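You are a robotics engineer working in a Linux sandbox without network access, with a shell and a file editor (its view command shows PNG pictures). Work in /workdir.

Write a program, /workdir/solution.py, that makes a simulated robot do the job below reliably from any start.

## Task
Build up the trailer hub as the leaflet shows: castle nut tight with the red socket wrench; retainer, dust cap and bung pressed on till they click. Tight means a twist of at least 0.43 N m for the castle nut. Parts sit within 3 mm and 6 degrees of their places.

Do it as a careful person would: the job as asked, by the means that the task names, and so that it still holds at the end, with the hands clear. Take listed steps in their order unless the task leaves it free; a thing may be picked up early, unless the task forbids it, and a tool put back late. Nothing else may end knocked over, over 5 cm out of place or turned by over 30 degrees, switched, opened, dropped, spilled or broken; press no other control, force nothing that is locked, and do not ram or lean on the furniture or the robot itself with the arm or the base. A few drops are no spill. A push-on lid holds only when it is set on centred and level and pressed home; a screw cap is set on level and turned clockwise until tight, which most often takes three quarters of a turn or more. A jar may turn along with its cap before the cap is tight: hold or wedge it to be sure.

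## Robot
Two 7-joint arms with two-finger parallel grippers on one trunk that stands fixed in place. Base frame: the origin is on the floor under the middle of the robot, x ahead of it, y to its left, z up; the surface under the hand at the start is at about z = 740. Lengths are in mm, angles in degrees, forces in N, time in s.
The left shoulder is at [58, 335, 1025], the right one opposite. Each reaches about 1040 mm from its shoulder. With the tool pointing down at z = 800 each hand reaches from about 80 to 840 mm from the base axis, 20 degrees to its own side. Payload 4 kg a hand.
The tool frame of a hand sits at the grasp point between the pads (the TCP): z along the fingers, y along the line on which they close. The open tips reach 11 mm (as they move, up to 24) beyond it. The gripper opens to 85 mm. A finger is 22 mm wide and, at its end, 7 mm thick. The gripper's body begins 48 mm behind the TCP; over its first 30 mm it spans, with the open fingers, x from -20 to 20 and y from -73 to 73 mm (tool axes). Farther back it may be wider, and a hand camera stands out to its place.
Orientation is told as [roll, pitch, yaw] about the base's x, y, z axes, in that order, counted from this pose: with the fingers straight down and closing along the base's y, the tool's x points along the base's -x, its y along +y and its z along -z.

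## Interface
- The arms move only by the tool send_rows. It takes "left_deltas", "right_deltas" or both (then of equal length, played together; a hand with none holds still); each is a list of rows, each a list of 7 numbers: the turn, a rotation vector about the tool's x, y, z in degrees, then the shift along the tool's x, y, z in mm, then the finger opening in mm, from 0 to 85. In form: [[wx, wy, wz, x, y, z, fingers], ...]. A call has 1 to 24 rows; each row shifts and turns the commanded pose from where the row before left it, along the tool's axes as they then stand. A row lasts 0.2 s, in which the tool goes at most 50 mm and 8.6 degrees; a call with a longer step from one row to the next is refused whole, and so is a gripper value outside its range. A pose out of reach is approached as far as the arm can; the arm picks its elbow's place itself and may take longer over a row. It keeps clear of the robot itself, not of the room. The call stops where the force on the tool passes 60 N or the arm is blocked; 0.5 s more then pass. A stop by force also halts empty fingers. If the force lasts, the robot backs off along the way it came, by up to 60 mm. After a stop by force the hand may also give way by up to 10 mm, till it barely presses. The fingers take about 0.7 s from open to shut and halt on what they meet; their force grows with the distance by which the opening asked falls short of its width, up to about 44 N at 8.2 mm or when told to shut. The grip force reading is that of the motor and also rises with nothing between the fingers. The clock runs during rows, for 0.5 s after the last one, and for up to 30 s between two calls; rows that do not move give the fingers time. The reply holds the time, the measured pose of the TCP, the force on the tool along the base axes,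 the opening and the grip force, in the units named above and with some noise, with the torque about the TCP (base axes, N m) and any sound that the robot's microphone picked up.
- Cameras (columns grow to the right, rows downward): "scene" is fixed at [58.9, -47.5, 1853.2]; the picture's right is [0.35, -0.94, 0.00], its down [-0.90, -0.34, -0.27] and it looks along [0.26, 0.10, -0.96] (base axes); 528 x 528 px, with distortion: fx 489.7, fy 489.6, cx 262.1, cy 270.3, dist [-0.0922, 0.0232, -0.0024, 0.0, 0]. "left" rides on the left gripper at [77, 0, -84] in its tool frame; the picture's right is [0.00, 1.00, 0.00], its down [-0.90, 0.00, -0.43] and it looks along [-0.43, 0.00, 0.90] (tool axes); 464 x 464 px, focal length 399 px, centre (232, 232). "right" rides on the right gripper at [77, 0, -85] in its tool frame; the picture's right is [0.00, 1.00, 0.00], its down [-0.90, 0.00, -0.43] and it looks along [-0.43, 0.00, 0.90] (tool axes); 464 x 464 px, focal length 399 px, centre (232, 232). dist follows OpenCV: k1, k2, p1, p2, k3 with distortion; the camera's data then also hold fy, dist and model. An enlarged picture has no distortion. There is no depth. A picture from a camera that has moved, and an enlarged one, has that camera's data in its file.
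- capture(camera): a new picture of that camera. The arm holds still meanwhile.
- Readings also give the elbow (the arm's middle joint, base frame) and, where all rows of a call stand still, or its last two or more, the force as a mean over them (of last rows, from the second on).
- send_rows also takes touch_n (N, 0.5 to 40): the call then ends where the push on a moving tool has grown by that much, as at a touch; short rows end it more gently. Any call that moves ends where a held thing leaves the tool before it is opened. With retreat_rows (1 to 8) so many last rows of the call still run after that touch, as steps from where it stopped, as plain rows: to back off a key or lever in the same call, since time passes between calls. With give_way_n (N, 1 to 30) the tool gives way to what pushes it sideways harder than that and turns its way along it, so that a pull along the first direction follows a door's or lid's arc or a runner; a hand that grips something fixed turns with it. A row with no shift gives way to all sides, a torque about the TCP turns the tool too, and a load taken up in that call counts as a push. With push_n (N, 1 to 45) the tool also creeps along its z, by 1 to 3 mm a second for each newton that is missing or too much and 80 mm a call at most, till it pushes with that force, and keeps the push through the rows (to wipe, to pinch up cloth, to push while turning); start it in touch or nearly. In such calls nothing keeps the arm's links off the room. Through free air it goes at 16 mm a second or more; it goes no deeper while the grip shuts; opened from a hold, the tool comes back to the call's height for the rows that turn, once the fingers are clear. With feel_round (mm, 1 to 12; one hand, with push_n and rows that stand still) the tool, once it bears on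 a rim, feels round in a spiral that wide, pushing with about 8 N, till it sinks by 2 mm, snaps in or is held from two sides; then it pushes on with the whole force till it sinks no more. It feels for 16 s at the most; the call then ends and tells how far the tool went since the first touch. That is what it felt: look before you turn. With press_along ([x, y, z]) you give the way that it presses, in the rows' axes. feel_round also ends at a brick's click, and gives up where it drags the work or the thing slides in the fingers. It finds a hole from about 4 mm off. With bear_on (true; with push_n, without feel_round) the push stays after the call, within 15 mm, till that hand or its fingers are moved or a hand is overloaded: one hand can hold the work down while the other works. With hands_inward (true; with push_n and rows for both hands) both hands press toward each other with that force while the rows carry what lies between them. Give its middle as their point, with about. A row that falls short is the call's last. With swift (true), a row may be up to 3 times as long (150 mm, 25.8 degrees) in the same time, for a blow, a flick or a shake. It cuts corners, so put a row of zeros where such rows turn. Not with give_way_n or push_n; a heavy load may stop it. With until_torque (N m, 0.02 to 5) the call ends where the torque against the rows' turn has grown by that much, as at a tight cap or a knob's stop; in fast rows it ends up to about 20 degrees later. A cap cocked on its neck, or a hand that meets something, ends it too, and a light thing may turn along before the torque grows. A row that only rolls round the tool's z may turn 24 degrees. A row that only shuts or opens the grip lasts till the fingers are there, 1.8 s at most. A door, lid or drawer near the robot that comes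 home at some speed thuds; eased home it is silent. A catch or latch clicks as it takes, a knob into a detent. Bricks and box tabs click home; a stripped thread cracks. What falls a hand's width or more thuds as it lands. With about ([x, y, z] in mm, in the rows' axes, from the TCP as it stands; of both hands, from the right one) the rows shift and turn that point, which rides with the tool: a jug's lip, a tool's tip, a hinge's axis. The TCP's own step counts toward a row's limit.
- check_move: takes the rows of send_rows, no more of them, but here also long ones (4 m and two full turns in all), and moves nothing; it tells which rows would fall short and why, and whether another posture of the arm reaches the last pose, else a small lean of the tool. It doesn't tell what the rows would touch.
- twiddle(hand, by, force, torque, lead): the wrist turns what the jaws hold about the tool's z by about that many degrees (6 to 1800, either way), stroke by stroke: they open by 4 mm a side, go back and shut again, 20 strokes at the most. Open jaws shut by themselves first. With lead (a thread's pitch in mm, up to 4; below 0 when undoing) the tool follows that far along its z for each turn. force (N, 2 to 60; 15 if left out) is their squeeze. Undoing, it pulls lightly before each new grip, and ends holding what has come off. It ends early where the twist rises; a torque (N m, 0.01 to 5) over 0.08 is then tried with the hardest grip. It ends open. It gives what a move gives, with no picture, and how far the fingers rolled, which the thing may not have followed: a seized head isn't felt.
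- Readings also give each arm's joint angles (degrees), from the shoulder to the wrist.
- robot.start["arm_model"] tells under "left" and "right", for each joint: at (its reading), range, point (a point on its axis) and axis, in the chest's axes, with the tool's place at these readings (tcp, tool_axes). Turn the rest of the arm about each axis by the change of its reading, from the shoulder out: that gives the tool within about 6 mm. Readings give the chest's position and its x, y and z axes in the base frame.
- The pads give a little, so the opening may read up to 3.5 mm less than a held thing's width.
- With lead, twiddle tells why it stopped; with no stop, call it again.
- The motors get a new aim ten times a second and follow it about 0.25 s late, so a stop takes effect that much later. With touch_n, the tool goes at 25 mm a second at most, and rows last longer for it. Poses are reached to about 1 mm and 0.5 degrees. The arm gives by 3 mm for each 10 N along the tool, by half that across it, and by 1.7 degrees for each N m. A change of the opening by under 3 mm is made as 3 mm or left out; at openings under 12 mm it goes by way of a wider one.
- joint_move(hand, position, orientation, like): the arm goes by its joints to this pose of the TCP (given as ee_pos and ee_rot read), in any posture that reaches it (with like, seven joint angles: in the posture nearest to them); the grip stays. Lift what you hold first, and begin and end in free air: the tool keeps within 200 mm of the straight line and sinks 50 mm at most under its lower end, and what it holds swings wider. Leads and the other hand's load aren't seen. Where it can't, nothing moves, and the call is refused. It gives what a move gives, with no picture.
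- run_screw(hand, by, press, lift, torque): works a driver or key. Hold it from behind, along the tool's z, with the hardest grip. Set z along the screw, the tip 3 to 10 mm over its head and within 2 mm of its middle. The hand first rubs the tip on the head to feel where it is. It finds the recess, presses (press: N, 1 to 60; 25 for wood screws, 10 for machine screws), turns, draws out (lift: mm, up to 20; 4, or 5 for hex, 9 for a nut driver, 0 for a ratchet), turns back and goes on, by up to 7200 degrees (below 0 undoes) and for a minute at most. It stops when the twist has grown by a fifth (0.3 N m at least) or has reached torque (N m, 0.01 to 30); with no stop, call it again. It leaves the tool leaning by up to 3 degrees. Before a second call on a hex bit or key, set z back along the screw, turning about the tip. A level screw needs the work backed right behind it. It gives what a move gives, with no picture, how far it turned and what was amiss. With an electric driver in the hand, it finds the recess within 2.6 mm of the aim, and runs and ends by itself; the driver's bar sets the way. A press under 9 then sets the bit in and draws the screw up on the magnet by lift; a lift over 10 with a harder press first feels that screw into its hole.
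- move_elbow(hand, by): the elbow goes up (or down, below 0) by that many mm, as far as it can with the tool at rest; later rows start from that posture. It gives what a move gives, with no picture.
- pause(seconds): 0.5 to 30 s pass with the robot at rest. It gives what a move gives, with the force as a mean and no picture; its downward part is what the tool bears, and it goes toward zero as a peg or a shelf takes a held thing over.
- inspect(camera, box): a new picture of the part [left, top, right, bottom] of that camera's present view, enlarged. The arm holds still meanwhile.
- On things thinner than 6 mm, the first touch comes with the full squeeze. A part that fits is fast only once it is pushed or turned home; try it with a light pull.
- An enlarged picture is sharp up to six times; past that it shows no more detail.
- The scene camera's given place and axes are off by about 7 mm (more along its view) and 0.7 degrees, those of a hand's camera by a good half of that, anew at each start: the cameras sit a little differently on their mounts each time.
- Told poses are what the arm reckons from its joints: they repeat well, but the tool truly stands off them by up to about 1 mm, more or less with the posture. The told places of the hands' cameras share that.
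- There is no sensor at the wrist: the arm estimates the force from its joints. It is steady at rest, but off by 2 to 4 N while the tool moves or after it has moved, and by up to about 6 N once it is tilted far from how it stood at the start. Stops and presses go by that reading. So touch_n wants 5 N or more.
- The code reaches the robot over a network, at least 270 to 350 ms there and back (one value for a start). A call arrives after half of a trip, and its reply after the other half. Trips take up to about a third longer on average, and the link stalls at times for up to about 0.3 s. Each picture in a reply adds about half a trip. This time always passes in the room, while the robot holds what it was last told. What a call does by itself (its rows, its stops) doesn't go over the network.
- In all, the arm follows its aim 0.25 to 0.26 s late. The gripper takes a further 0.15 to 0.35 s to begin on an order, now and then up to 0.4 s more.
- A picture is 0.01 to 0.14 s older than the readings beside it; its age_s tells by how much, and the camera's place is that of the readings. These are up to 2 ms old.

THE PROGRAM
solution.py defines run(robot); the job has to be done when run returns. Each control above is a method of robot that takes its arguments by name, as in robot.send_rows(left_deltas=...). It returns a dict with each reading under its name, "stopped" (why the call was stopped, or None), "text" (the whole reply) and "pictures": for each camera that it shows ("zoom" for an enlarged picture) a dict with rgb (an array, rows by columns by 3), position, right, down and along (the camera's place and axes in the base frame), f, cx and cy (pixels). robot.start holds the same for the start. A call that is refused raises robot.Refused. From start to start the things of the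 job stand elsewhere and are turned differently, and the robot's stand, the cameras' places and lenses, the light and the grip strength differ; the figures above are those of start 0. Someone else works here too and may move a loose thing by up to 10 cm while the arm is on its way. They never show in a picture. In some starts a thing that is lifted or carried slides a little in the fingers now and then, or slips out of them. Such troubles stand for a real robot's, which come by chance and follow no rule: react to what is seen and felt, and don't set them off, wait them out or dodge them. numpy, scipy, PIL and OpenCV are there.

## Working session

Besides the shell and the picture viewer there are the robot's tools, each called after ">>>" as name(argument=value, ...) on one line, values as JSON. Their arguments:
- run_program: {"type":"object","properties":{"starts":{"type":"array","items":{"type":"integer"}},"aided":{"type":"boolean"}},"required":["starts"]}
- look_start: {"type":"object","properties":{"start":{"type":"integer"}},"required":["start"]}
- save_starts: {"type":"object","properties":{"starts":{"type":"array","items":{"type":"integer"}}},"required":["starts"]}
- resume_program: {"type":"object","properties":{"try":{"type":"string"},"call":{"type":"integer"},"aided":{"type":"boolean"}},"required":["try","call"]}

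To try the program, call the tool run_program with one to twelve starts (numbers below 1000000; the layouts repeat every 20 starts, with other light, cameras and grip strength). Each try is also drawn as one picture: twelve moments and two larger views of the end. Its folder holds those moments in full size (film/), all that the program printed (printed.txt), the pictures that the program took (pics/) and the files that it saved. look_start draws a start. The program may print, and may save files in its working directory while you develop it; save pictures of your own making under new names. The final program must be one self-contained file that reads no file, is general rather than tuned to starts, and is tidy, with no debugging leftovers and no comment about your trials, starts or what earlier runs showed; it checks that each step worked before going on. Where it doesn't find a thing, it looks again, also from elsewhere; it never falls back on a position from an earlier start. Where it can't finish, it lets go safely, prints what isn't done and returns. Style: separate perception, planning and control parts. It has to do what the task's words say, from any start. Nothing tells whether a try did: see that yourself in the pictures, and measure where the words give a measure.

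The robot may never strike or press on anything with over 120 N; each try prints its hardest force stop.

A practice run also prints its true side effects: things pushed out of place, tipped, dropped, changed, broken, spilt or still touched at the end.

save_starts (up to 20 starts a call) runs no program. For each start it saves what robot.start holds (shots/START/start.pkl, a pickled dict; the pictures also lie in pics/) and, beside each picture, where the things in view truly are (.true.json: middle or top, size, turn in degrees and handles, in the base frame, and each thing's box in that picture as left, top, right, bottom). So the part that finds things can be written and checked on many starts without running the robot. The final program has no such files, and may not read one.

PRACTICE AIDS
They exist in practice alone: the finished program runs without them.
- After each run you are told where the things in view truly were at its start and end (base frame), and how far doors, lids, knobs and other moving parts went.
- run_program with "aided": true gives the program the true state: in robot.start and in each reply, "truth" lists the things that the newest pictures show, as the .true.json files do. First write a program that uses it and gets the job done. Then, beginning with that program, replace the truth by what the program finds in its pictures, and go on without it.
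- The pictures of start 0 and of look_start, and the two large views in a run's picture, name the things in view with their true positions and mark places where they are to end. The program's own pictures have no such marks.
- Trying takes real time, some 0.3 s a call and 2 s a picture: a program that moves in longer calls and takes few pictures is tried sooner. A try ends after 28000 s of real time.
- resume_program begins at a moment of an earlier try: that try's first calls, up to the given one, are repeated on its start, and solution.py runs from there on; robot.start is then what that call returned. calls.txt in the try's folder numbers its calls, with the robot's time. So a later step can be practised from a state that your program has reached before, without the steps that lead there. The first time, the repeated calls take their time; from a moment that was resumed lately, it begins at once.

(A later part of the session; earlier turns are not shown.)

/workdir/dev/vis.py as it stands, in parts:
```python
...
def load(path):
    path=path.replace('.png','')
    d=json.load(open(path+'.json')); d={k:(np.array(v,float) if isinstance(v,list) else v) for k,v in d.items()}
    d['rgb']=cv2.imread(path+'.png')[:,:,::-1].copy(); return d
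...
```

```bash
cd /workdir; cat runs/018_start4/printed.txt | cut -c1-300; ls runs/018_start4/pics | tail -30
```

```text
[('rubber bung', [([573.0, -145.0, 747.0], 88.0, 0)])]
   trim [ 0.3  -0.55  0.91] [-0.19  0.12 -0.  ]
   grip 23 t 670.9 [ 573.9 -145.3  771.6] [0.1, 0.3, -60.0] F [ 1.  -2.2  2.5] M [0.23, 0.07, 0.17] op 25.1 gf 6.7 []
[('rubber bung', [([574.0, -145.0, 772.0], 88.0, 0)])]
right go [ 573.7 -145.8  960. ] -> [ 573.5 -145.5  959.9] [0.1, -0.1, -59.9] F [ 1.8 -1.1  1.1] op 25.1 stop None q [4.3, 39.1, -29.5, 71.3, 19.0, 74.1, 86.8] []
right go [530.9  -0.7 960. ] -> [530.4  -1.1 958.8] [-0.1, -0.4, -60.0] F [-1.  -0.6  1.3] op 25.1 stop None q [21.7, 43.1, -28.4, 63.8, 19.8, 77.7, 72.3] []
right go [530.9  -0.7 930.7] -> [531.5  -0.8 930.2] [0.2, 0.0, -60.0] F [-0.6  0.3  3.3] op 25.7 stop None q [21.2, 44.3, -28.2, 67.1, 20.2, 73.1, 71.8] []
   trim [-0.1   0.14 -0.29] [ 0.1  -0.17 -0.  ]
[('rubber bung', [([531.0, 0.0, 906.0], 88.0, 0)])]
   down t 683.8 [530.1  -0.8 925.5] [0.2, 0.0, -60.0] F [-0.1  0.7  1.5] M [-0.07, -0.02, 0.05] op 25.7 gf 8.3 ["stopped in row 6 (right hand): the force on the tool changed by as much as was asked; the commanded pose now lies on the row's line, as far along as the tool got"]
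[('rubber bung', [([530.0, 0.0, 901.0], 88.0, 0)])]
   grip 45 t 685.8 [530.   -0.8 925.5] [0.2, 0.0, -60.0] F [-0.3  0.5  1.4] M [-0.07, -0.03, 0.06] op 45.0 gf 0.1 []
[('rubber bung', [([530.0, 0.0, 901.0], 88.0, 0)])]
right go [530.9  -0.7 940. ] -> [530.7  -0.3 940.2] [0.2, 0.0, -60.0] F [-0.1 -1.2  0.9] op 45.0 stop None q [21.2, 43.7, -28.3, 66.2, 19.9, 74.4, 72.0] []
   grip 0 t 689.1 [530.9  -0.5 940. ] [0.2, 0.0, -60.0] F [-0.1 -1.1  0.8] M [0.08, -0.03, -0.12] op 0.0 gf 37.7 []
   trim [0.3  0.24 0.7 ] [-0.1   0.17 -0.  ]
   down t 693.4 [531.1  -0.8 931.5] [-0.2, 0.0, -60.0] F [-0.6 -1.   2.5] M [0.07, 0.0, 0.09] op 0.0 gf 39.4 ["stopped in row 7 (right hand): the force on the tool changed by as much as was asked; the commanded pose now lies on the row's line, as far along as the tool got"]
[('rubber bung', [([530.0, 0.0, 901.0], 88.0, 0)])]
   push 8 t 696.0 [531.   -0.5 931.5] [-0.1, -0.1, -60.0] F [-1.9 -2.   7.8] M [0.03, 0.06, 0.09] op 0.0 gf 39.3 []
[('rubber bung', [([530.0, 0.0, 901.0], 88.0, 0)])]
   push 15 t 698.5 [531.3  -0.3 930.9] [0.2, -0.1, -60.0] F [-2.2 -2.4 14.4] M [0.08, 0.08, 0.05] op 0.0 gf 38.5 []
[('rubber bung', [([530.0, 0.0, 900.0], 88.0, 3)])]
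   push 25 t 701.1 [532.6   0.4 929.7] [0.6, -0.2, -60.1] F [-0.8 -4.7 25.9] M [0.09, 0.24, 0.1] op 0.0 gf 37.6 []
[('rubber bung', [([531.0, 0.0, 899.0], 88.0, 10)])]
   push 35 t 703.7 [530.9  -0.6 926.6] [0.4, -0.1, -60.0] F [-6.6 -7.5 34.4] M [-0.09, 0.29, -0.03] op 0.0 gf 39.7 ['heard: snap']
[('rubber bung', [([530.0, 0.0, 896.0], 88.0, 0)])]
time: 703.7
left_ee_pos: [399.8, 349.9, 1050.3]
left_ee_rot: [-0.1, 0.1, 44.9]
left_contact_force: [1.8, 1.0, 0.5]
left_mean force: [1.78, 0.9, 0.44]
left_moment: [-0.17, 0.22, -0.04]
left_opening: 85.2
left_grasp_force: 0.0
left_joint angles: [-29.3, 6.8, -28.7, 99.6, 3.2, 74.6, 135.1]
left_elbow: [98.0, 358.0, 1443.1]
right_ee_pos: [530.9, -0.6, 926.6]
right_ee_rot: [0.4, -0.1, -60.0]
right_contact_force: [-6.6, -7.5, 34.4]
right_mean force: [-5.2, -6.85, 32.24]
right_moment: [-0.09, 0.29, -0.03]
right_opening: 0.0
right_grasp_force: 39.7
right_joint angles: [21.3, 44.4, -28.0, 67.7, 20.4, 72.3, 71.5]
right_elbow: [334.1, -230.0, 1327.9]
right joints allow a turn about the tool's z of: [290.0, -120.0]
chest position: [-0.6, -0.3, 1024.8]
chest axes: [[1.0, 0.0, 0.0007], [0.0, 1.0, 0.0002], [-0.0007, -0.0002, 1.0]]
heard: snap
   pause t 705.7 [530.9  -0.6 926.6] [0.4, -0.1, -60.0] F [-6.6 -7.4 34.4] M [-0.11, 0.29, -0.03] op 0.0 gf 39.9 []
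   up5 t 706.8 [531.   -0.6 926.6] [0.2, -0.1, -60.0] F [-5.3 -4.1 27.5] M [-0.21, 0.2, 0.05] op 0.0 gf 39.7 []
   up5 t 707.9 [531.   -0.6 926.6] [0.1, -0.1, -60.0] F [-3.7 -2.9 21.2] M [-0.17, 0.14, 0.05] op 0.0 gf 39.4 []
   up5 t 708.9 [531.1  -0.6 926.6] [-0.1, -0.1, -60.0] F [-2.2 -1.5 13.8] M [-0.19, 0.12, 0.04] op 0.0 gf 40.0 []
   up5 t 709.9 [531.1  -0.6 926.6] [-0.2, -0.1, -60.0] F [-0.6  0.   6.5] M [-0.16, 0.06, 0.03] op 0.0 gf 39.6 []
   up5 t 711.0 [530.7  -0.6 930.2] [-0.2, -0.1, -60.0] F [-0.5 -0.5  1.3] M [0.09, -0.16, -0.12] op 0.0 gf 37.9 []
   up5 t 712.0 [530.5  -0.6 935.5] [-0.2, -0.1, -60.0] F [-0.8  0.1  0.7] M [-0.08, -0.16, -0.19] op 0.0 gf 38.0 []
   up5 t 713.1 [530.8  -0.4 941.1] [-0.2, -0.1, -60.0] F [-1.7 -1.6  0.5] M [0.13, -0.25, -0.07] op 0.0 gf 37.2 []
   up5 t 714.2 [530.6  -0.8 945.4] [-0.2, -0.1, -60.0] F [-0.6 -0.9 -0.2] M [0.13, -0.08, -0.1] op 0.0 gf 38.2 []
time: 714.2
left_ee_pos: [400.4, 350.0, 1049.9]
left_ee_rot: [-0.1, 0.2, 44.9]
left_contact_force: [1.1, 1.4, 1.5]
left_moment: [-0.15, 0.11, -0.03]
left_opening: 85.2
left_grasp_force: 0.0
left_joint angles: [-29.3, 6.8, -28.7, 99.6, 3.2, 74.6, 135.1]
left_elbow: [97.0, 358.0, 1443.0]
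right_ee_pos: [530.6, -0.8, 945.4]
right_ee_rot: [-0.2, -0.1, -60.0]
right_contact_force: [-0.6, -0.9, -0.2]
right_moment: [0.13, -0.08, -0.1]
right_opening: 0.0
right_grasp_force: 38.2
right_joint angles: [21.5, 43.8, -28.2, 65.1, 19.7, 75.9, 72.2]
right_elbow: [331.1, -229.8, 1330.9]
right joints allow a turn about the tool's z of: [280.0, -120.0]
chest position: [-0.1, -0.0, 1024.8]
chest axes: [[1.0, 0.0, 0.0], [0.0, 1.0, 0.0], [0.0, 0.0, 1.0]]
   grip 85 t 716.0 [530.7  -0.8 945.3] [-0.2, -0.1, -60.0] F [-0.6 -0.9 -0.1] M [0.12, -0.08, -0.11] op 85.2 gf 0.2 []
[('rubber bung', [([530.0, 0.0, 896.0], 88.0, 0)])]
420_right.json
420_right.png
427_right.json
427_right.png
433_right.json
433_right.png
434_zoom.json
434_zoom.png
436_right.json
436_right.png
438_right.json
438_right.png
443_right.json
443_right.png
445_right.json
445_right.png
447_right.json
447_right.png
449_right.json
449_right.png
452_right.json
452_right.png
463_right.json
463_right.png
464_zoom.json
464_zoom.png
```

```bash
cd /workdir; python3 - <<'EOF'
import pickle,json,glob,numpy as np
np.set_printoptions(precision=1,suppress=True,linewidth=200)
s=pickle.load(open('shots/4/start.pkl','rb'))
print(s.keys()); 
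for j in s['arm_model']['right']['joints'] if 'joints' in s['arm_model']['right'] else [s['arm_model']['right']]: print(j)
print({k:v for k,v in s['arm_model']['right'].items() if k!='joints'})
print({k:(v if k!='rgb' else v.shape) for k,v in s['pictures']['left'].items()})
names=['grease seal','large bearing','hub casting','small bearing','spindle washer','castle nut','nut retainer','dust cap','rubber bung','red socket wrench','trailer hub leaflet']
for n in range(20):
    T={}
    for f in glob.glob(f'shots/{n}/pics/*.true.json'):
        for t in json.load(open(f))['things']: T[t['name']]=t
    s=pickle.load(open(f'shots/{n}/start.pkl','rb'))
    w=T.get('spindle washer')
    print(n,'S',(np.array(w['centre'][:2])+[110,140]) if w else None,' '.join('%s(%d,%d)'%(k.split()[0][:2]+k.split()[-1][:2],*T[k]['centre'][:2]) if k in T else '-' for k in names),T['trailer hub leaflet']['yaw'] if 'trailer hub leaflet' in T else '', s['left_ee_pos'],s['right_ee_pos'])
EOF
```

```text
dict_keys(['stopped', 'text', 'time', 'left_ee_pos', 'left_ee_rot', 'left_contact_force', 'left_moment', 'left_opening', 'left_grasp_force', 'left_joint angles', 'left_elbow', 'right_ee_pos', 'right_ee_rot', 'right_contact_force', 'right_moment', 'right_opening', 'right_grasp_force', 'right_joint angles', 'right_elbow', 'chest position', 'chest axes', 'pictures', 'arm_model'])
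{'at': [-30.56, 20.64, -69.95, 89.2, 19.44, 83.81, 139.64], 'range': [[-175.0, 175.0], [-126.0, 126.0], [-175.0, 175.0], [2.0, 145.0], [-175.0, 175.0], [-117.0, 117.0], [-175.0, 175.0]], 'point': [[60.0, -330.0, -128.4], [57.3, -334.6, 0.0], [117.9, -377.8, 196.9], [178.0, -410.8, 395.9], [332.3, -272.0, 375.5], [412.5, -203.7, 364.1], [412.4, -203.6, 196.6]], 'axis': [[0.0, 0.0, 1.0], [0.5085, 0.8611, 0.0], [-0.3035, 0.1792, -0.9358], [-0.5826, 0.7422, 0.3311], [-0.7581, -0.6432, 0.1078], [-0.6469, 0.7626, 0.0002], [0.0001, -0.0002, 1.0]], 'slides': [False, False, False, False, False, False, False], 'tcp': [412.3, -203.5, 54.6], 'tool_axes': [[-1.0, 0.0008, 0.0001], [0.0008, 1.0, 0.0002], [-0.0001, 0.0002, -1.0]]}
{'at': [-30.56, 20.64, -69.95, 89.2, 19.44, 83.81, 139.64], 'range': [[-175.0, 175.0], [-126.0, 126.0], [-175.0, 175.0], [2.0, 145.0], [-175.0, 175.0], [-117.0, 117.0], [-175.0, 175.0]], 'point': [[60.0, -330.0, -128.4], [57.3, -334.6, 0.0], [117.9, -377.8, 196.9], [178.0, -410.8, 395.9], [332.3, -272.0, 375.5], [412.5, -203.7, 364.1], [412.4, -203.6, 196.6]], 'axis': [[0.0, 0.0, 1.0], [0.5085, 0.8611, 0.0], [-0.3035, 0.1792, -0.9358], [-0.5826, 0.7422, 0.3311], [-0.7581, -0.6432, 0.1078], [-0.6469, 0.7626, 0.0002], [0.0001, -0.0002, 1.0]], 'slides': [False, False, False, False, False, False, False], 'tcp': [412.3, -203.5, 54.6], 'tool_axes': [[-1.0, 0.0008, 0.0001], [0.0008, 1.0, 0.0002], [-0.0001, 0.0002, -1.0]]}
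{'position': array([ 339.2,  195.1, 1178. ]), 'right': array([0., 1., 0.]), 'down': array([ 0.9, -0. ,  0.4]), 'along': array([ 0.4,  0. , -0.9]), 'f': 398.7, 'cx': 232.0, 'cy': 232.0, 'age_s': 0.034, 'rgb': (464, 464, 3)}
0 S [480. 150.] grse(604,178) labe(652,421) huca(384,294) smbe(601,302) spwa(370,10) canu(279,25) nure(296,-225) duca(341,102) rubu(514,10) rewr(552,-115) trle(779,132) -83.0 [465.5, 280.7, 1092.9] [356.8, -118.7, 1166.6]
1 S [580.  50.] grse(427,334) labe(388,157) huca(513,179) smbe(632,407) spwa(470,-90) canu(719,1) nure(448,-8) duca(584,-230) rubu(516,-372) - -  [424.2, 176.6, 1153.7] [349.3, -139.5, 1170.6]
2 S [430.  50.] grse(420,236) labe(283,174) huca(425,386) smbe(291,406) spwa(320,-90) canu(402,-62) nure(269,-192) duca(303,-290) rubu(481,-131) rewr(495,-286) -  [405.1, 217.8, 1134.2] [436.2, -145.6, 1137.5]
3 S [530.   0.] grse(371,58) labe(605,149) huca(461,200) smbe(483,354) spwa(420,-140) canu(358,-87) nure(510,-236) duca(386,-253) rubu(617,-194) rewr(597,-336) -  [435.8, 147.3, 1121.2] [414.3, -200.8, 1078.9]
4 S [530.   0.] grse(396,99) labe(388,-45) huca(472,335) smbe(485,169) spwa(420,-140) canu(371,-218) nure(573,-216) duca(481,-246) rubu(573,-145) rewr(537,-368) -  [416.1, 195.5, 1093.5] [412.2, -203.6, 1079.3]
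5 S [430.   0.] grse(305,168) labe(272,343) huca(459,186) smbe(350,325) spwa(320,-140) canu(580,5) nure(471,-163) duca(299,-274) rubu(544,-67) rewr(564,-317) trle(744,8) -85.0 [440.1, 135.3, 1107.7] [417.4, -192.5, 1130.6]
6 S [530.  50.] grse(368,46) labe(483,178) huca(525,337) smbe(414,161) spwa(420,-90) canu(595,-128) nure(389,-249) duca(482,-233) rubu(354,-122) rewr(637,-283) -  [439.6, 134.8, 1101.8] [405.0, -218.2, 1159.0]
7 S [480. -50.] grse(332,-4) labe(403,82) huca(538,218) smbe(404,272) spwa(370,-190) canu(620,-114) nure(436,-322) duca(374,-427) rubu(307,-105) rewr(531,-262) trle(773,-162) -86.0 [445.7, 112.1, 1128.3] [460.3, -288.4, 1069.6]
8 S [530. -50.] grse(393,391) labe(437,79) huca(613,269) smbe(581,98) spwa(420,-190) canu(543,-192) nure(436,-291) duca(673,-107) rubu(550,-442) rewr(476,-413) -  [451.1, 89.0, 1118.5] [414.8, -198.7, 1115.5]
9 S [ 530. -100.] grse(554,64) labe(380,5) huca(571,206) smbe(372,248) spwa(420,-240) canu(396,-78) nure(340,-107) duca(646,-177) rubu(558,-237) rewr(581,-462) -  [435.9, 146.4, 1087.4] [390.7, -242.7, 1126.5]
10 S [430. 100.] grse(572,166) labe(270,80) huca(380,277) smbe(283,156) spwa(320,-40) canu(438,-166) nure(299,-250) duca(528,-9) rubu(461,-98) rewr(563,-202) -  [421.9, 184.4, 1151.1] [430.3, -162.1, 1073.3]
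11 S [580.   0.] grse(412,87) labe(461,203) huca(682,248) smbe(549,336) spwa(470,-140) canu(653,-280) nure(422,-1) duca(622,-138) rubu(491,45) rewr(569,-262) -  [416.1, 196.7, 1108.2] [444.8, -120.5, 1096.7]
12 S [480. 150.] grse(516,313) labe(345,93) huca(538,497) smbe(319,322) spwa(370,10) canu(470,-136) nure(442,-47) duca(583,48) rubu(529,-57) rewr(503,-239) -  [415.5, 350.5, 1108.3] [375.3, -24.2, 1093.3]
13 S [530.   0.] grse(354,-20) labe(438,411) huca(572,277) smbe(502,145) spwa(420,-140) canu(677,-172) nure(661,-234) duca(662,19) rubu(554,-123) rewr(488,-362) -  [421.3, 185.0, 1112.0] [395.2, -234.8, 1111.2]
14 S [480. 100.] grse(338,186) labe(389,264) huca(522,335) smbe(375,504) spwa(370,-40) canu(565,56) nure(523,-29) duca(343,79) rubu(519,-83) rewr(482,-251) -  [383.4, 254.1, 1133.0] [436.0, -145.3, 1109.6]
15 S [480.  50.] grse(416,154) labe(385,282) huca(590,240) smbe(353,476) spwa(370,-90) canu(365,-233) nure(505,-117) duca(366,-390) rubu(547,-259) rewr(613,-191) -  [434.5, 149.8, 1091.9] [436.7, -144.7, 1102.2]
16 S [430.   0.] grse(461,157) labe(262,162) huca(492,336) smbe(263,368) spwa(320,-140) canu(281,-14) nure(316,-261) duca(437,-168) rubu(530,-109) rewr(478,-280) trle(737,-18) -104.0 [359.4, 110.5, 1163.5] [431.7, -157.4, 1122.9]
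17 S [480.   0.] grse(318,99) labe(323,188) huca(439,455) smbe(580,125) spwa(370,-140) canu(303,-259) nure(468,-177) duca(488,138) rubu(572,-132) rewr(557,-301) -  [416.3, 195.5, 1098.2] [439.2, -136.0, 1109.1]
18 S [430. 100.] grse(299,479) labe(494,236) huca(486,393) smbe(283,103) spwa(320,-40) canu(519,-125) nure(314,-116) duca(277,31) rubu(502,-4) rewr(456,-158) -  [386.7, 382.0, 1159.0] [373.3, -47.0, 1139.6]
19 S [430. 100.] grse(370,252) labe(483,431) huca(525,299) smbe(395,360) spwa(320,-40) canu(288,82) nure(465,-197) duca(265,-196) rubu(414,-106) rewr(562,-159) trle(725,41) -88.0 [398.4, 229.5, 1168.0] [431.5, -158.3, 1070.9]
```

```bash
mkdir -p /workdir/src; cd /workdir; cat > dev/ctl.py <<'EOF'
import numpy as np, pickle
from dataclasses import dataclass, field, replace
from scipy.spatial.transform import Rotation
np.set_printoptions(precision=2,suppress=True,linewidth=200)
HAND_DOWN = np.diag([-1.0, 1.0, -1.0])
def turn(v): return Rotation.from_rotvec(v, degrees=True).as_matrix()
def turn_of(m): return Rotation.from_matrix(m).as_rotvec(degrees=True)
@dataclass(frozen=True)
class Pose:
    pos: np.ndarray
    yaw: float
    lean: np.ndarray = field(default_factory=lambda: np.zeros(3))
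    @property
    def rot(self): return turn([0,0,self.yaw]) @ HAND_DOWN @ turn(self.lean)
    def towards(self, o, t): return Pose(self.pos+t*(o.pos-self.pos), self.yaw+t*(o.yaw-self.yaw), self.lean+t*(o.lean-self.lean))
def P(x,y,z,yaw,ly=0.): return Pose(np.array([x,y,z],float),float(yaw),np.array([0,ly,0.]))
class Arm:
    def __init__(s, robot, side):
        s.robot, s.side = robot, side; s.sign = 1 if side=='left' else -1
        s.shoulder=np.array([58,335.*s.sign,1025]); s.read(robot.start); s.aim=s.pose; s.grip=85.
        p=robot.start['pictures'][side]; R=s.pose.rot
        s.cam=R.T@(p['position']-s.pose.pos); s.camR=R.T@np.stack([p['right'],p['down'],p['along']],1); s.f=p['f']
    def az(s,p): return np.degrees(np.arctan2(p[1]-s.shoulder[1],p[0]-s.shoulder[0]))
    def read(s,r):
        pos=np.array(r[s.side+'_ee_pos'],float); R=Rotation.from_euler('xyz',r[s.side+'_ee_rot'],degrees=True).as_matrix()@HAND_DOWN
        s.q=r[s.side+'_joint angles']; s.F=np.array(r[s.side+'_contact_force'])
        x,y,z,w=Rotation.from_matrix(R@HAND_DOWN).as_quat(); yaw=np.degrees(2*np.arctan2(z,w))
        near=s.az(pos)+s.sign*175-s.q[6]*(1 if s.sign>0 else -1)
        yaw=near+(yaw-near+180)%360-180
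        s.pose=Pose(pos,yaw,turn_of((turn([0,0,yaw])@HAND_DOWN).T@R))
    def rows(s,t,step=45,ts=8.3):
        a=s.aim; n=int(np.ceil(max(1,np.linalg.norm(t.pos-a.pos)/step,np.hypot(t.yaw-a.yaw,np.linalg.norm(t.lean-a.lean))/ts)))
        ps=[a.towards(t,i/n) for i in range(n+1)]
        return [[*map(float,turn_of(p.rot.T@q.rot)),*map(float,p.rot.T@(q.pos-p.pos)),float(s.grip)] for p,q in zip(ps,ps[1:])]
    def go(s,t,**kw):
        rows=s.rows(t,**kw)
        for i in range(0,len(rows),24):
            r=s.robot.send_rows(**{s.side+'_deltas':rows[i:i+24]}); s.read(r)
            if r['stopped']: break
        err=np.linalg.norm(s.pose.pos-t.pos)
        s.aim=s.pose if r['stopped'] or err>3 else t
        print(s.side,t.pos,round(t.yaw),t.lean[1],'err %.1f'%err,'yaw %.1f'%s.pose.yaw,s.q,r['stopped'] or '',[l for l in r['text'].split('\n') if 'short' in l or 'reach' in l], 't',r['time'])
        return r
    def zoom(s,C,rad):
        R=s.pose.rot; d=s.camR.T@(R.T@(np.array(C)-s.pose.pos)-s.cam); u=232+s.f*d[:2]/d[2]; h=s.f*rad/d[2]
        return s.robot.inspect(camera=s.side,box=[int(max(0,u[0]-h)),int(max(0,u[1]-h)),int(min(464,u[0]+h)),int(min(464,u[1]+h))])['pictures']['zoom']
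EOF
cat dev/ctl.py > solution.py; cat >> solution.py <<'EOF'
def run(robot):
    L,Rr=Arm(robot,'left'),Arm(robot,'right'); T={}; log=[]
    def keep(tag,A,pic,**k): log.append(dict(tag=tag,side=A.side,pic=pic,pos=A.pose.pos,rot=A.pose.rot,yaw=A.pose.yaw,**k))
    def cap(tag,A):
        r=robot.capture(camera=A.side); keep(tag,A,r['pictures'][A.side])
        for t in r['truth']: T[t['name']]=t
    def park(A):
        A.go(P(A.aim.pos[0],A.aim.pos[1],max(A.aim.pos[2],1040),A.aim.yaw,A.aim.lean[1])); A.go(P(330,520*A.sign,1100,180*A.sign))
    for A in (L,Rr):
        A.go(P(400,380*A.sign,1130,90*A.sign)); park(A)
    for A in (L,Rr):
        for y in (380,130):
            A.go(P(470,y*A.sign,1120,180*A.sign,-25)); cap('survey',A)
        if 'spindle washer' not in T or A is L: park(A)
    park(Rr)
    S=np.array(T['spindle washer']['centre'][:2])+[110,140]; S=np.round(S/10)*10
    for A in (L,Rr):
        for k,psi in enumerate((180,60,300)):
            yaw=A.az(S)+A.sign*psi; d=-np.array([np.cos(np.radians(yaw)),np.sin(np.radians(yaw))])
            if k==0: A.go(P(*(S+40*d),1030,yaw))
            A.go(P(*(S+40*d),950,yaw)); cap('calib',A)
            if k==0: keep('tip',A,A.zoom([*S,875],22))
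        for n,t in list(T.items()):
            c=np.array(t['centre'])
            if 'leaflet' in n or (c[1]>S[1]-50)!=(A is L): continue
            psi=180 if c[0]<480 else 60
            yaw=A.az(c)+A.sign*psi; z=t['foot_top_z'][1]
            A.go(P(*A.aim.pos[:2],960,A.aim.yaw)); A.go(P(*c[:2],960,yaw))
            A.go(P(*c[:2],915 if np.hypot(*(c[:2]-S))<150 or z>800 else 880,yaw)); keep('close',A,A.zoom([c[0],c[1],z],max(t['size'][:2])/2+22),name=n)
        park(A)
    pickle.dump(dict(log=log,T=T,S=S),open('log.pkl','wb'))
EOF
```

```text
(no output)
```

>>> run_program(starts=[0,16], aided=true)

```text
start 0: the program ran to its end; ended at 154 s after 81 calls; force stops 0; side effects: none; picture: runs/019_start0/film.png
truly, at the start (base frame, mm): grease seal middle [604.0, 178.0, 744.0], turned 43.0 degrees; large bearing middle [652.0, 421.0, 747.0], turned 26.0 degrees; hub casting middle [384.0, 294.0, 775.0], turned -169.0 degrees; small bearing middle [601.0, 302.0, 747.0], turned -155.0 degrees; spindle washer middle [370.0, 10.0, 760.0], turned -90.0 degrees; castle nut middle [279.0, 25.0, 747.0], turned 102.0 degrees; nut retainer middle [296.0, -225.0, 746.0], turned 55.0 degrees; dust cap middle [341.0, 102.0, 759.0], turned -121.0 degrees; rubber bung middle [514.0, 10.0, 747.0], turned -176.0 degrees; red socket wrench middle [552.0, -115.0, 779.0], turned -115.0 degrees; trailer hub leaflet middle [779.0, 132.0, 873.0], turned -83.0 degrees
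truly, at the end (base frame, mm): grease seal middle [604.0, 178.0, 744.0], turned 43.0 degrees; large bearing middle [652.0, 421.0, 747.0], turned 26.0 degrees; hub casting middle [384.0, 294.0, 775.0], turned -169.0 degrees; small bearing middle [601.0, 302.0, 747.0], turned -155.0 degrees; spindle washer middle [370.0, 10.0, 760.0], turned -90.0 degrees; castle nut middle [279.0, 25.0, 747.0], turned 102.0 degrees; nut retainer middle [296.0, -225.0, 746.0], turned 55.0 degrees; dust cap middle [341.0, 102.0, 759.0], turned -121.0 degrees; rubber bung middle [514.0, 10.0, 747.0], turned -176.0 degrees
0 err 1.2 yaw 180.3 [-26.5, 2.2, 9.1, 94.5, -0.5, 83.3, 35.5]  [] t 95.4
right [ 506.26  180.18 1030.  ] -131 0.0 err 15.0 yaw -131.8 [48.1, 63.8, -7.0, 2.2, 7.0, 114.0, -0.2]  ['right hand out of reach, approached as far as the arm can: row 17 (row 17: joint 4 at its end (1 is at the shoulder); short by 15.0 mm and 1.0 degrees)'] t 100.3
right [506.26 180.18 950.  ] -131 0.0 err 1.7 yaw -131.1 [47.8, 60.0, -5.1, 25.7, 4.8, 94.3, -1.0]  [] t 101.8
right [440.74 157.65 950.  ] -11 0.0 err 1.3 yaw -11.2 [41.4, 49.5, -27.3, 52.5, 20.8, 81.6, 105.8]  [] t 107.5
right [493.01 112.17 950.  ] -251 0.0 err 1.1 yaw -251.2 [54.7, 47.5, 22.4, 53.6, -16.4, 81.2, -107.9]  [] t 115.8
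right [493.01 112.17 960.  ] -251 0.0 err 1.1 yaw -251.4 [54.6, 47.1, 22.5, 52.4, -16.3, 82.6, -108.2]  [] t 117.3
right [370.  10. 960.] -132 0.0 err 1.2 yaw -132.2 [43.5, 25.0, -6.2, 91.2, 3.2, 63.8, -2.7]  [] t 121.3
right [370.  10. 880.] -132 0.0 err 1.1 yaw -132.4 [44.9, 30.9, -4.2, 98.1, 3.1, 51.0, -2.8]  [] t 122.5
right [370.  10. 960.] -132 0.0 err 1.0 yaw -132.4 [44.4, 24.9, -4.9, 91.3, 2.6, 63.7, -2.3]  [] t 124.3
right [279.  25. 960.] -122 0.0 err 1.4 yaw -121.8 [51.5, 20.0, -9.6, 99.3, 4.1, 60.8, -4.3]  [] t 125.8
right [279.  25. 880.] -122 0.0 err 1.6 yaw -121.9 [51.9, 26.8, -9.0, 106.3, 5.8, 47.3, -5.8]  [] t 127.0
right [279.  25. 960.] -122 0.0 err 1.5 yaw -121.9 [50.8, 20.0, -10.3, 99.4, 4.2, 60.6, -4.4]  [] t 128.9
right [ 296. -225.  960.] -155 0.0 err 2.6 yaw -155.3 [28.1, -0.9, 4.5, 125.2, -0.2, 55.3, 1.1]  [] t 131.0
right [ 296. -225.  880.] -155 0.0 err 1.8 yaw -155.2 [27.4, 9.1, 4.1, 134.0, -1.2, 36.7, 2.4]  [] t 132.4
right [ 296. -225.  960.] -155 0.0 err 0.9 yaw -155.2 [27.5, -0.9, 3.7, 125.0, 0.0, 55.4, 1.0]  [] t 134.2
right [514.  10. 960.] -23 0.0 err 0.7 yaw -23.0 [28.0, 40.2, -18.0, 66.1, 12.3, 75.5, 112.0]  [] t 138.3
right [514.  10. 915.] -23 0.0 err 0.8 yaw -23.2 [27.8, 42.4, -17.8, 70.5, 13.1, 69.0, 110.9]  [] t 140.2
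right [514.  10. 960.] -23 0.0 err 1.0 yaw -23.1 [28.4, 40.0, -17.1, 66.3, 11.6, 75.3, 112.3]  [] t 141.7
right [ 552. -115.  960.] -36 0.0 err 1.6 yaw -36.0 [15.3, 35.6, -15.0, 74.1, 9.2, 71.5, 113.5]  [] t 143.8
right [ 552. -115.  915.] -36 0.0 err 1.6 yaw -36.0 [15.0, 37.9, -14.9, 78.6, 10.1, 64.7, 112.8]  [] t 145.7
right [ 552. -115. 1040.] -36 0.0 err 1.3 yaw -36.0 [16.0, 32.9, -14.4, 63.6, 7.9, 84.3, 115.1]  [] t 148.4
right [ 330. -520. 1100.] -180 0.0 err 2.1 yaw -180.1 [-15.5, 1.6, 20.6, 95.1, -0.5, 83.3, 36.1]  [] t 153.8

start 16: the program ran to its end; ended at 145 s after 80 calls; force stops 0; side effects: none; picture: runs/019_start16/film.png
truly, at the start (base frame, mm): grease seal middle [461.0, 157.0, 744.0], turned 108.0 degrees; large bearing middle [262.0, 162.0, 747.0], turned -128.0 degrees; hub casting middle [492.0, 336.0, 775.0], turned -25.0 degrees; small bearing middle [263.0, 368.0, 747.0], turned -81.0 degrees; spindle washer middle [320.0, -140.0, 760.0], turned -90.0 degrees; castle nut middle [281.0, -14.0, 747.0], turned -105.0 degrees; nut retainer middle [316.0, -261.0, 746.0], turned 87.0 degrees; dust cap middle [437.0, -168.0, 759.0], turned -93.0 degrees; rubber bung middle [530.0, -109.0, 747.0], turned 42.0 degrees; red socket wrench middle [478.0, -280.0, 779.0], turned -80.0 degrees; trailer hub leaflet middle [737.0, -18.0, 873.0], turned -104.0 degrees
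truly, at the end (base frame, mm): grease seal middle [461.0, 157.0, 744.0], turned 108.0 degrees; large bearing middle [262.0, 162.0, 747.0], turned -128.0 degrees; hub casting middle [492.0, 336.0, 775.0], turned -25.0 degrees; small bearing middle [263.0, 368.0, 747.0], turned -81.0 degrees; spindle washer middle [320.0, -140.0, 760.0], turned -90.0 degrees; castle nut middle [281.0, -14.0, 747.0], turned -105.0 degrees; nut retainer middle [316.0, -261.0, 746.0], turned 87.0 degrees; dust cap middle [437.0, -168.0, 759.0], turned -93.0 degrees; rubber bung middle [530.0, -109.0, 747.0], turned 42.0 degrees; red socket wrench middle [478.0, -280.0, 779.0], turned -80.0 degrees
 1040.] 123 0.0 err 1.3 yaw 122.7 [26.0, 19.4, -43.3, 89.9, 13.8, 75.9, -13.7]  [] t 85.7
left [ 330.  520. 1100.] 180 0.0 err 1.5 yaw 180.0 [-27.4, 1.9, 8.0, 94.6, -0.1, 83.3, 35.3]  [] t 89.7
right [ 459.72   26.77 1030.  ] -138 0.0 err 1.5 yaw -137.9 [26.3, 35.3, -30.4, 64.8, 17.3, 84.2, -11.6]  [] t 93.9
right [459.72  26.77 950.  ] -138 0.0 err 1.0 yaw -137.8 [26.1, 38.3, -28.9, 74.8, 18.7, 71.6, -13.4]  [] t 95.9
right [391.96  12.36 950.  ] -18 0.0 err 1.4 yaw -17.7 [11.9, 41.1, -60.3, 87.2, 36.5, 73.4, 85.4]  [] t 100.9
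right [438.32 -39.13 950.  ] -258 0.0 err 0.9 yaw -258.2 [37.7, 27.7, 0.4, 88.4, -0.3, 64.1, -115.4]  [] t 108.9
right [438.32 -39.13 960.  ] -258 0.0 err 1.2 yaw -258.0 [37.7, 27.1, 0.4, 87.4, -0.3, 65.7, -115.2]  [] t 110.5
right [ 320. -140.  960.] -143 0.0 err 1.4 yaw -143.2 [14.6, 9.2, -24.5, 114.9, 4.6, 56.6, -4.6]  [] t 114.2
right [ 320. -140.  880.] -143 0.0 err 1.0 yaw -143.4 [17.7, 17.9, -22.5, 122.9, 10.3, 40.9, -10.5]  [] t 115.5
right [ 320. -140.  960.] -143 0.0 err 1.5 yaw -143.4 [14.6, 9.2, -24.5, 114.7, 4.6, 56.9, -4.8]  [] t 117.3
right [ 316. -261.  960.] -164 0.0 err 1.6 yaw -164.2 [1.0, 0.8, -13.8, 123.3, 0.1, 55.8, 1.0]  [] t 118.8
right [ 316. -261.  880.] -164 0.0 err 1.8 yaw -163.9 [2.9, 11.0, -13.7, 132.1, 4.3, 37.6, -3.7]  [] t 120.1
right [ 316. -261.  960.] -164 0.0 err 1.0 yaw -164.0 [1.1, 0.8, -14.0, 123.3, 0.4, 55.8, 0.7]  [] t 121.9
right [ 437. -168.  960.] -156 0.0 err 1.3 yaw -156.4 [10.3, 19.8, -17.1, 100.2, 6.5, 60.8, -6.0]  [] t 124.3
right [ 437. -168.  880.] -156 0.0 err 1.3 yaw -156.3 [11.8, 26.4, -15.5, 107.5, 9.2, 47.3, -8.4]  [] t 125.5
right [ 437. -168.  960.] -156 0.0 err 1.1 yaw -156.4 [10.5, 19.9, -16.8, 100.2, 6.4, 60.7, -5.9]  [] t 128.1
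right [ 530. -109.  960.] -34 0.0 err 1.3 yaw -34.3 [1.2, 39.7, -44.5, 77.1, 27.8, 74.4, 99.3]  [] t 131.9
right [ 530. -109.  915.] -34 0.0 err 2.0 yaw -34.5 [1.6, 42.2, -42.9, 81.7, 29.7, 67.9, 97.2]  [] t 133.1
right [ 530. -109.  960.] -34 0.0 err 1.4 yaw -34.5 [1.2, 39.4, -44.3, 77.4, 27.5, 74.2, 99.2]  [] t 134.7
right [ 478. -280.  960.] -173 0.0 err 1.5 yaw -172.4 [-2.8, 20.9, -12.9, 98.3, 5.1, 61.4, -4.1]  [] t 139.0
right [ 478. -280.  915.] -173 0.0 err 1.0 yaw -172.4 [-2.3, 24.2, -12.3, 102.6, 6.0, 53.8, -4.9]  [] t 140.0
right [ 478. -280. 1040.] -173 0.0 err 1.1 yaw -172.5 [-2.8, 16.6, -12.8, 88.5, 3.8, 75.2, -3.0]  [] t 142.0
right [ 330. -520. 1100.] -180 0.0 err 1.5 yaw -179.9 [-30.3, 2.1, 5.4, 94.5, -0.3, 83.3, 35.9]  [] t 144.4
```

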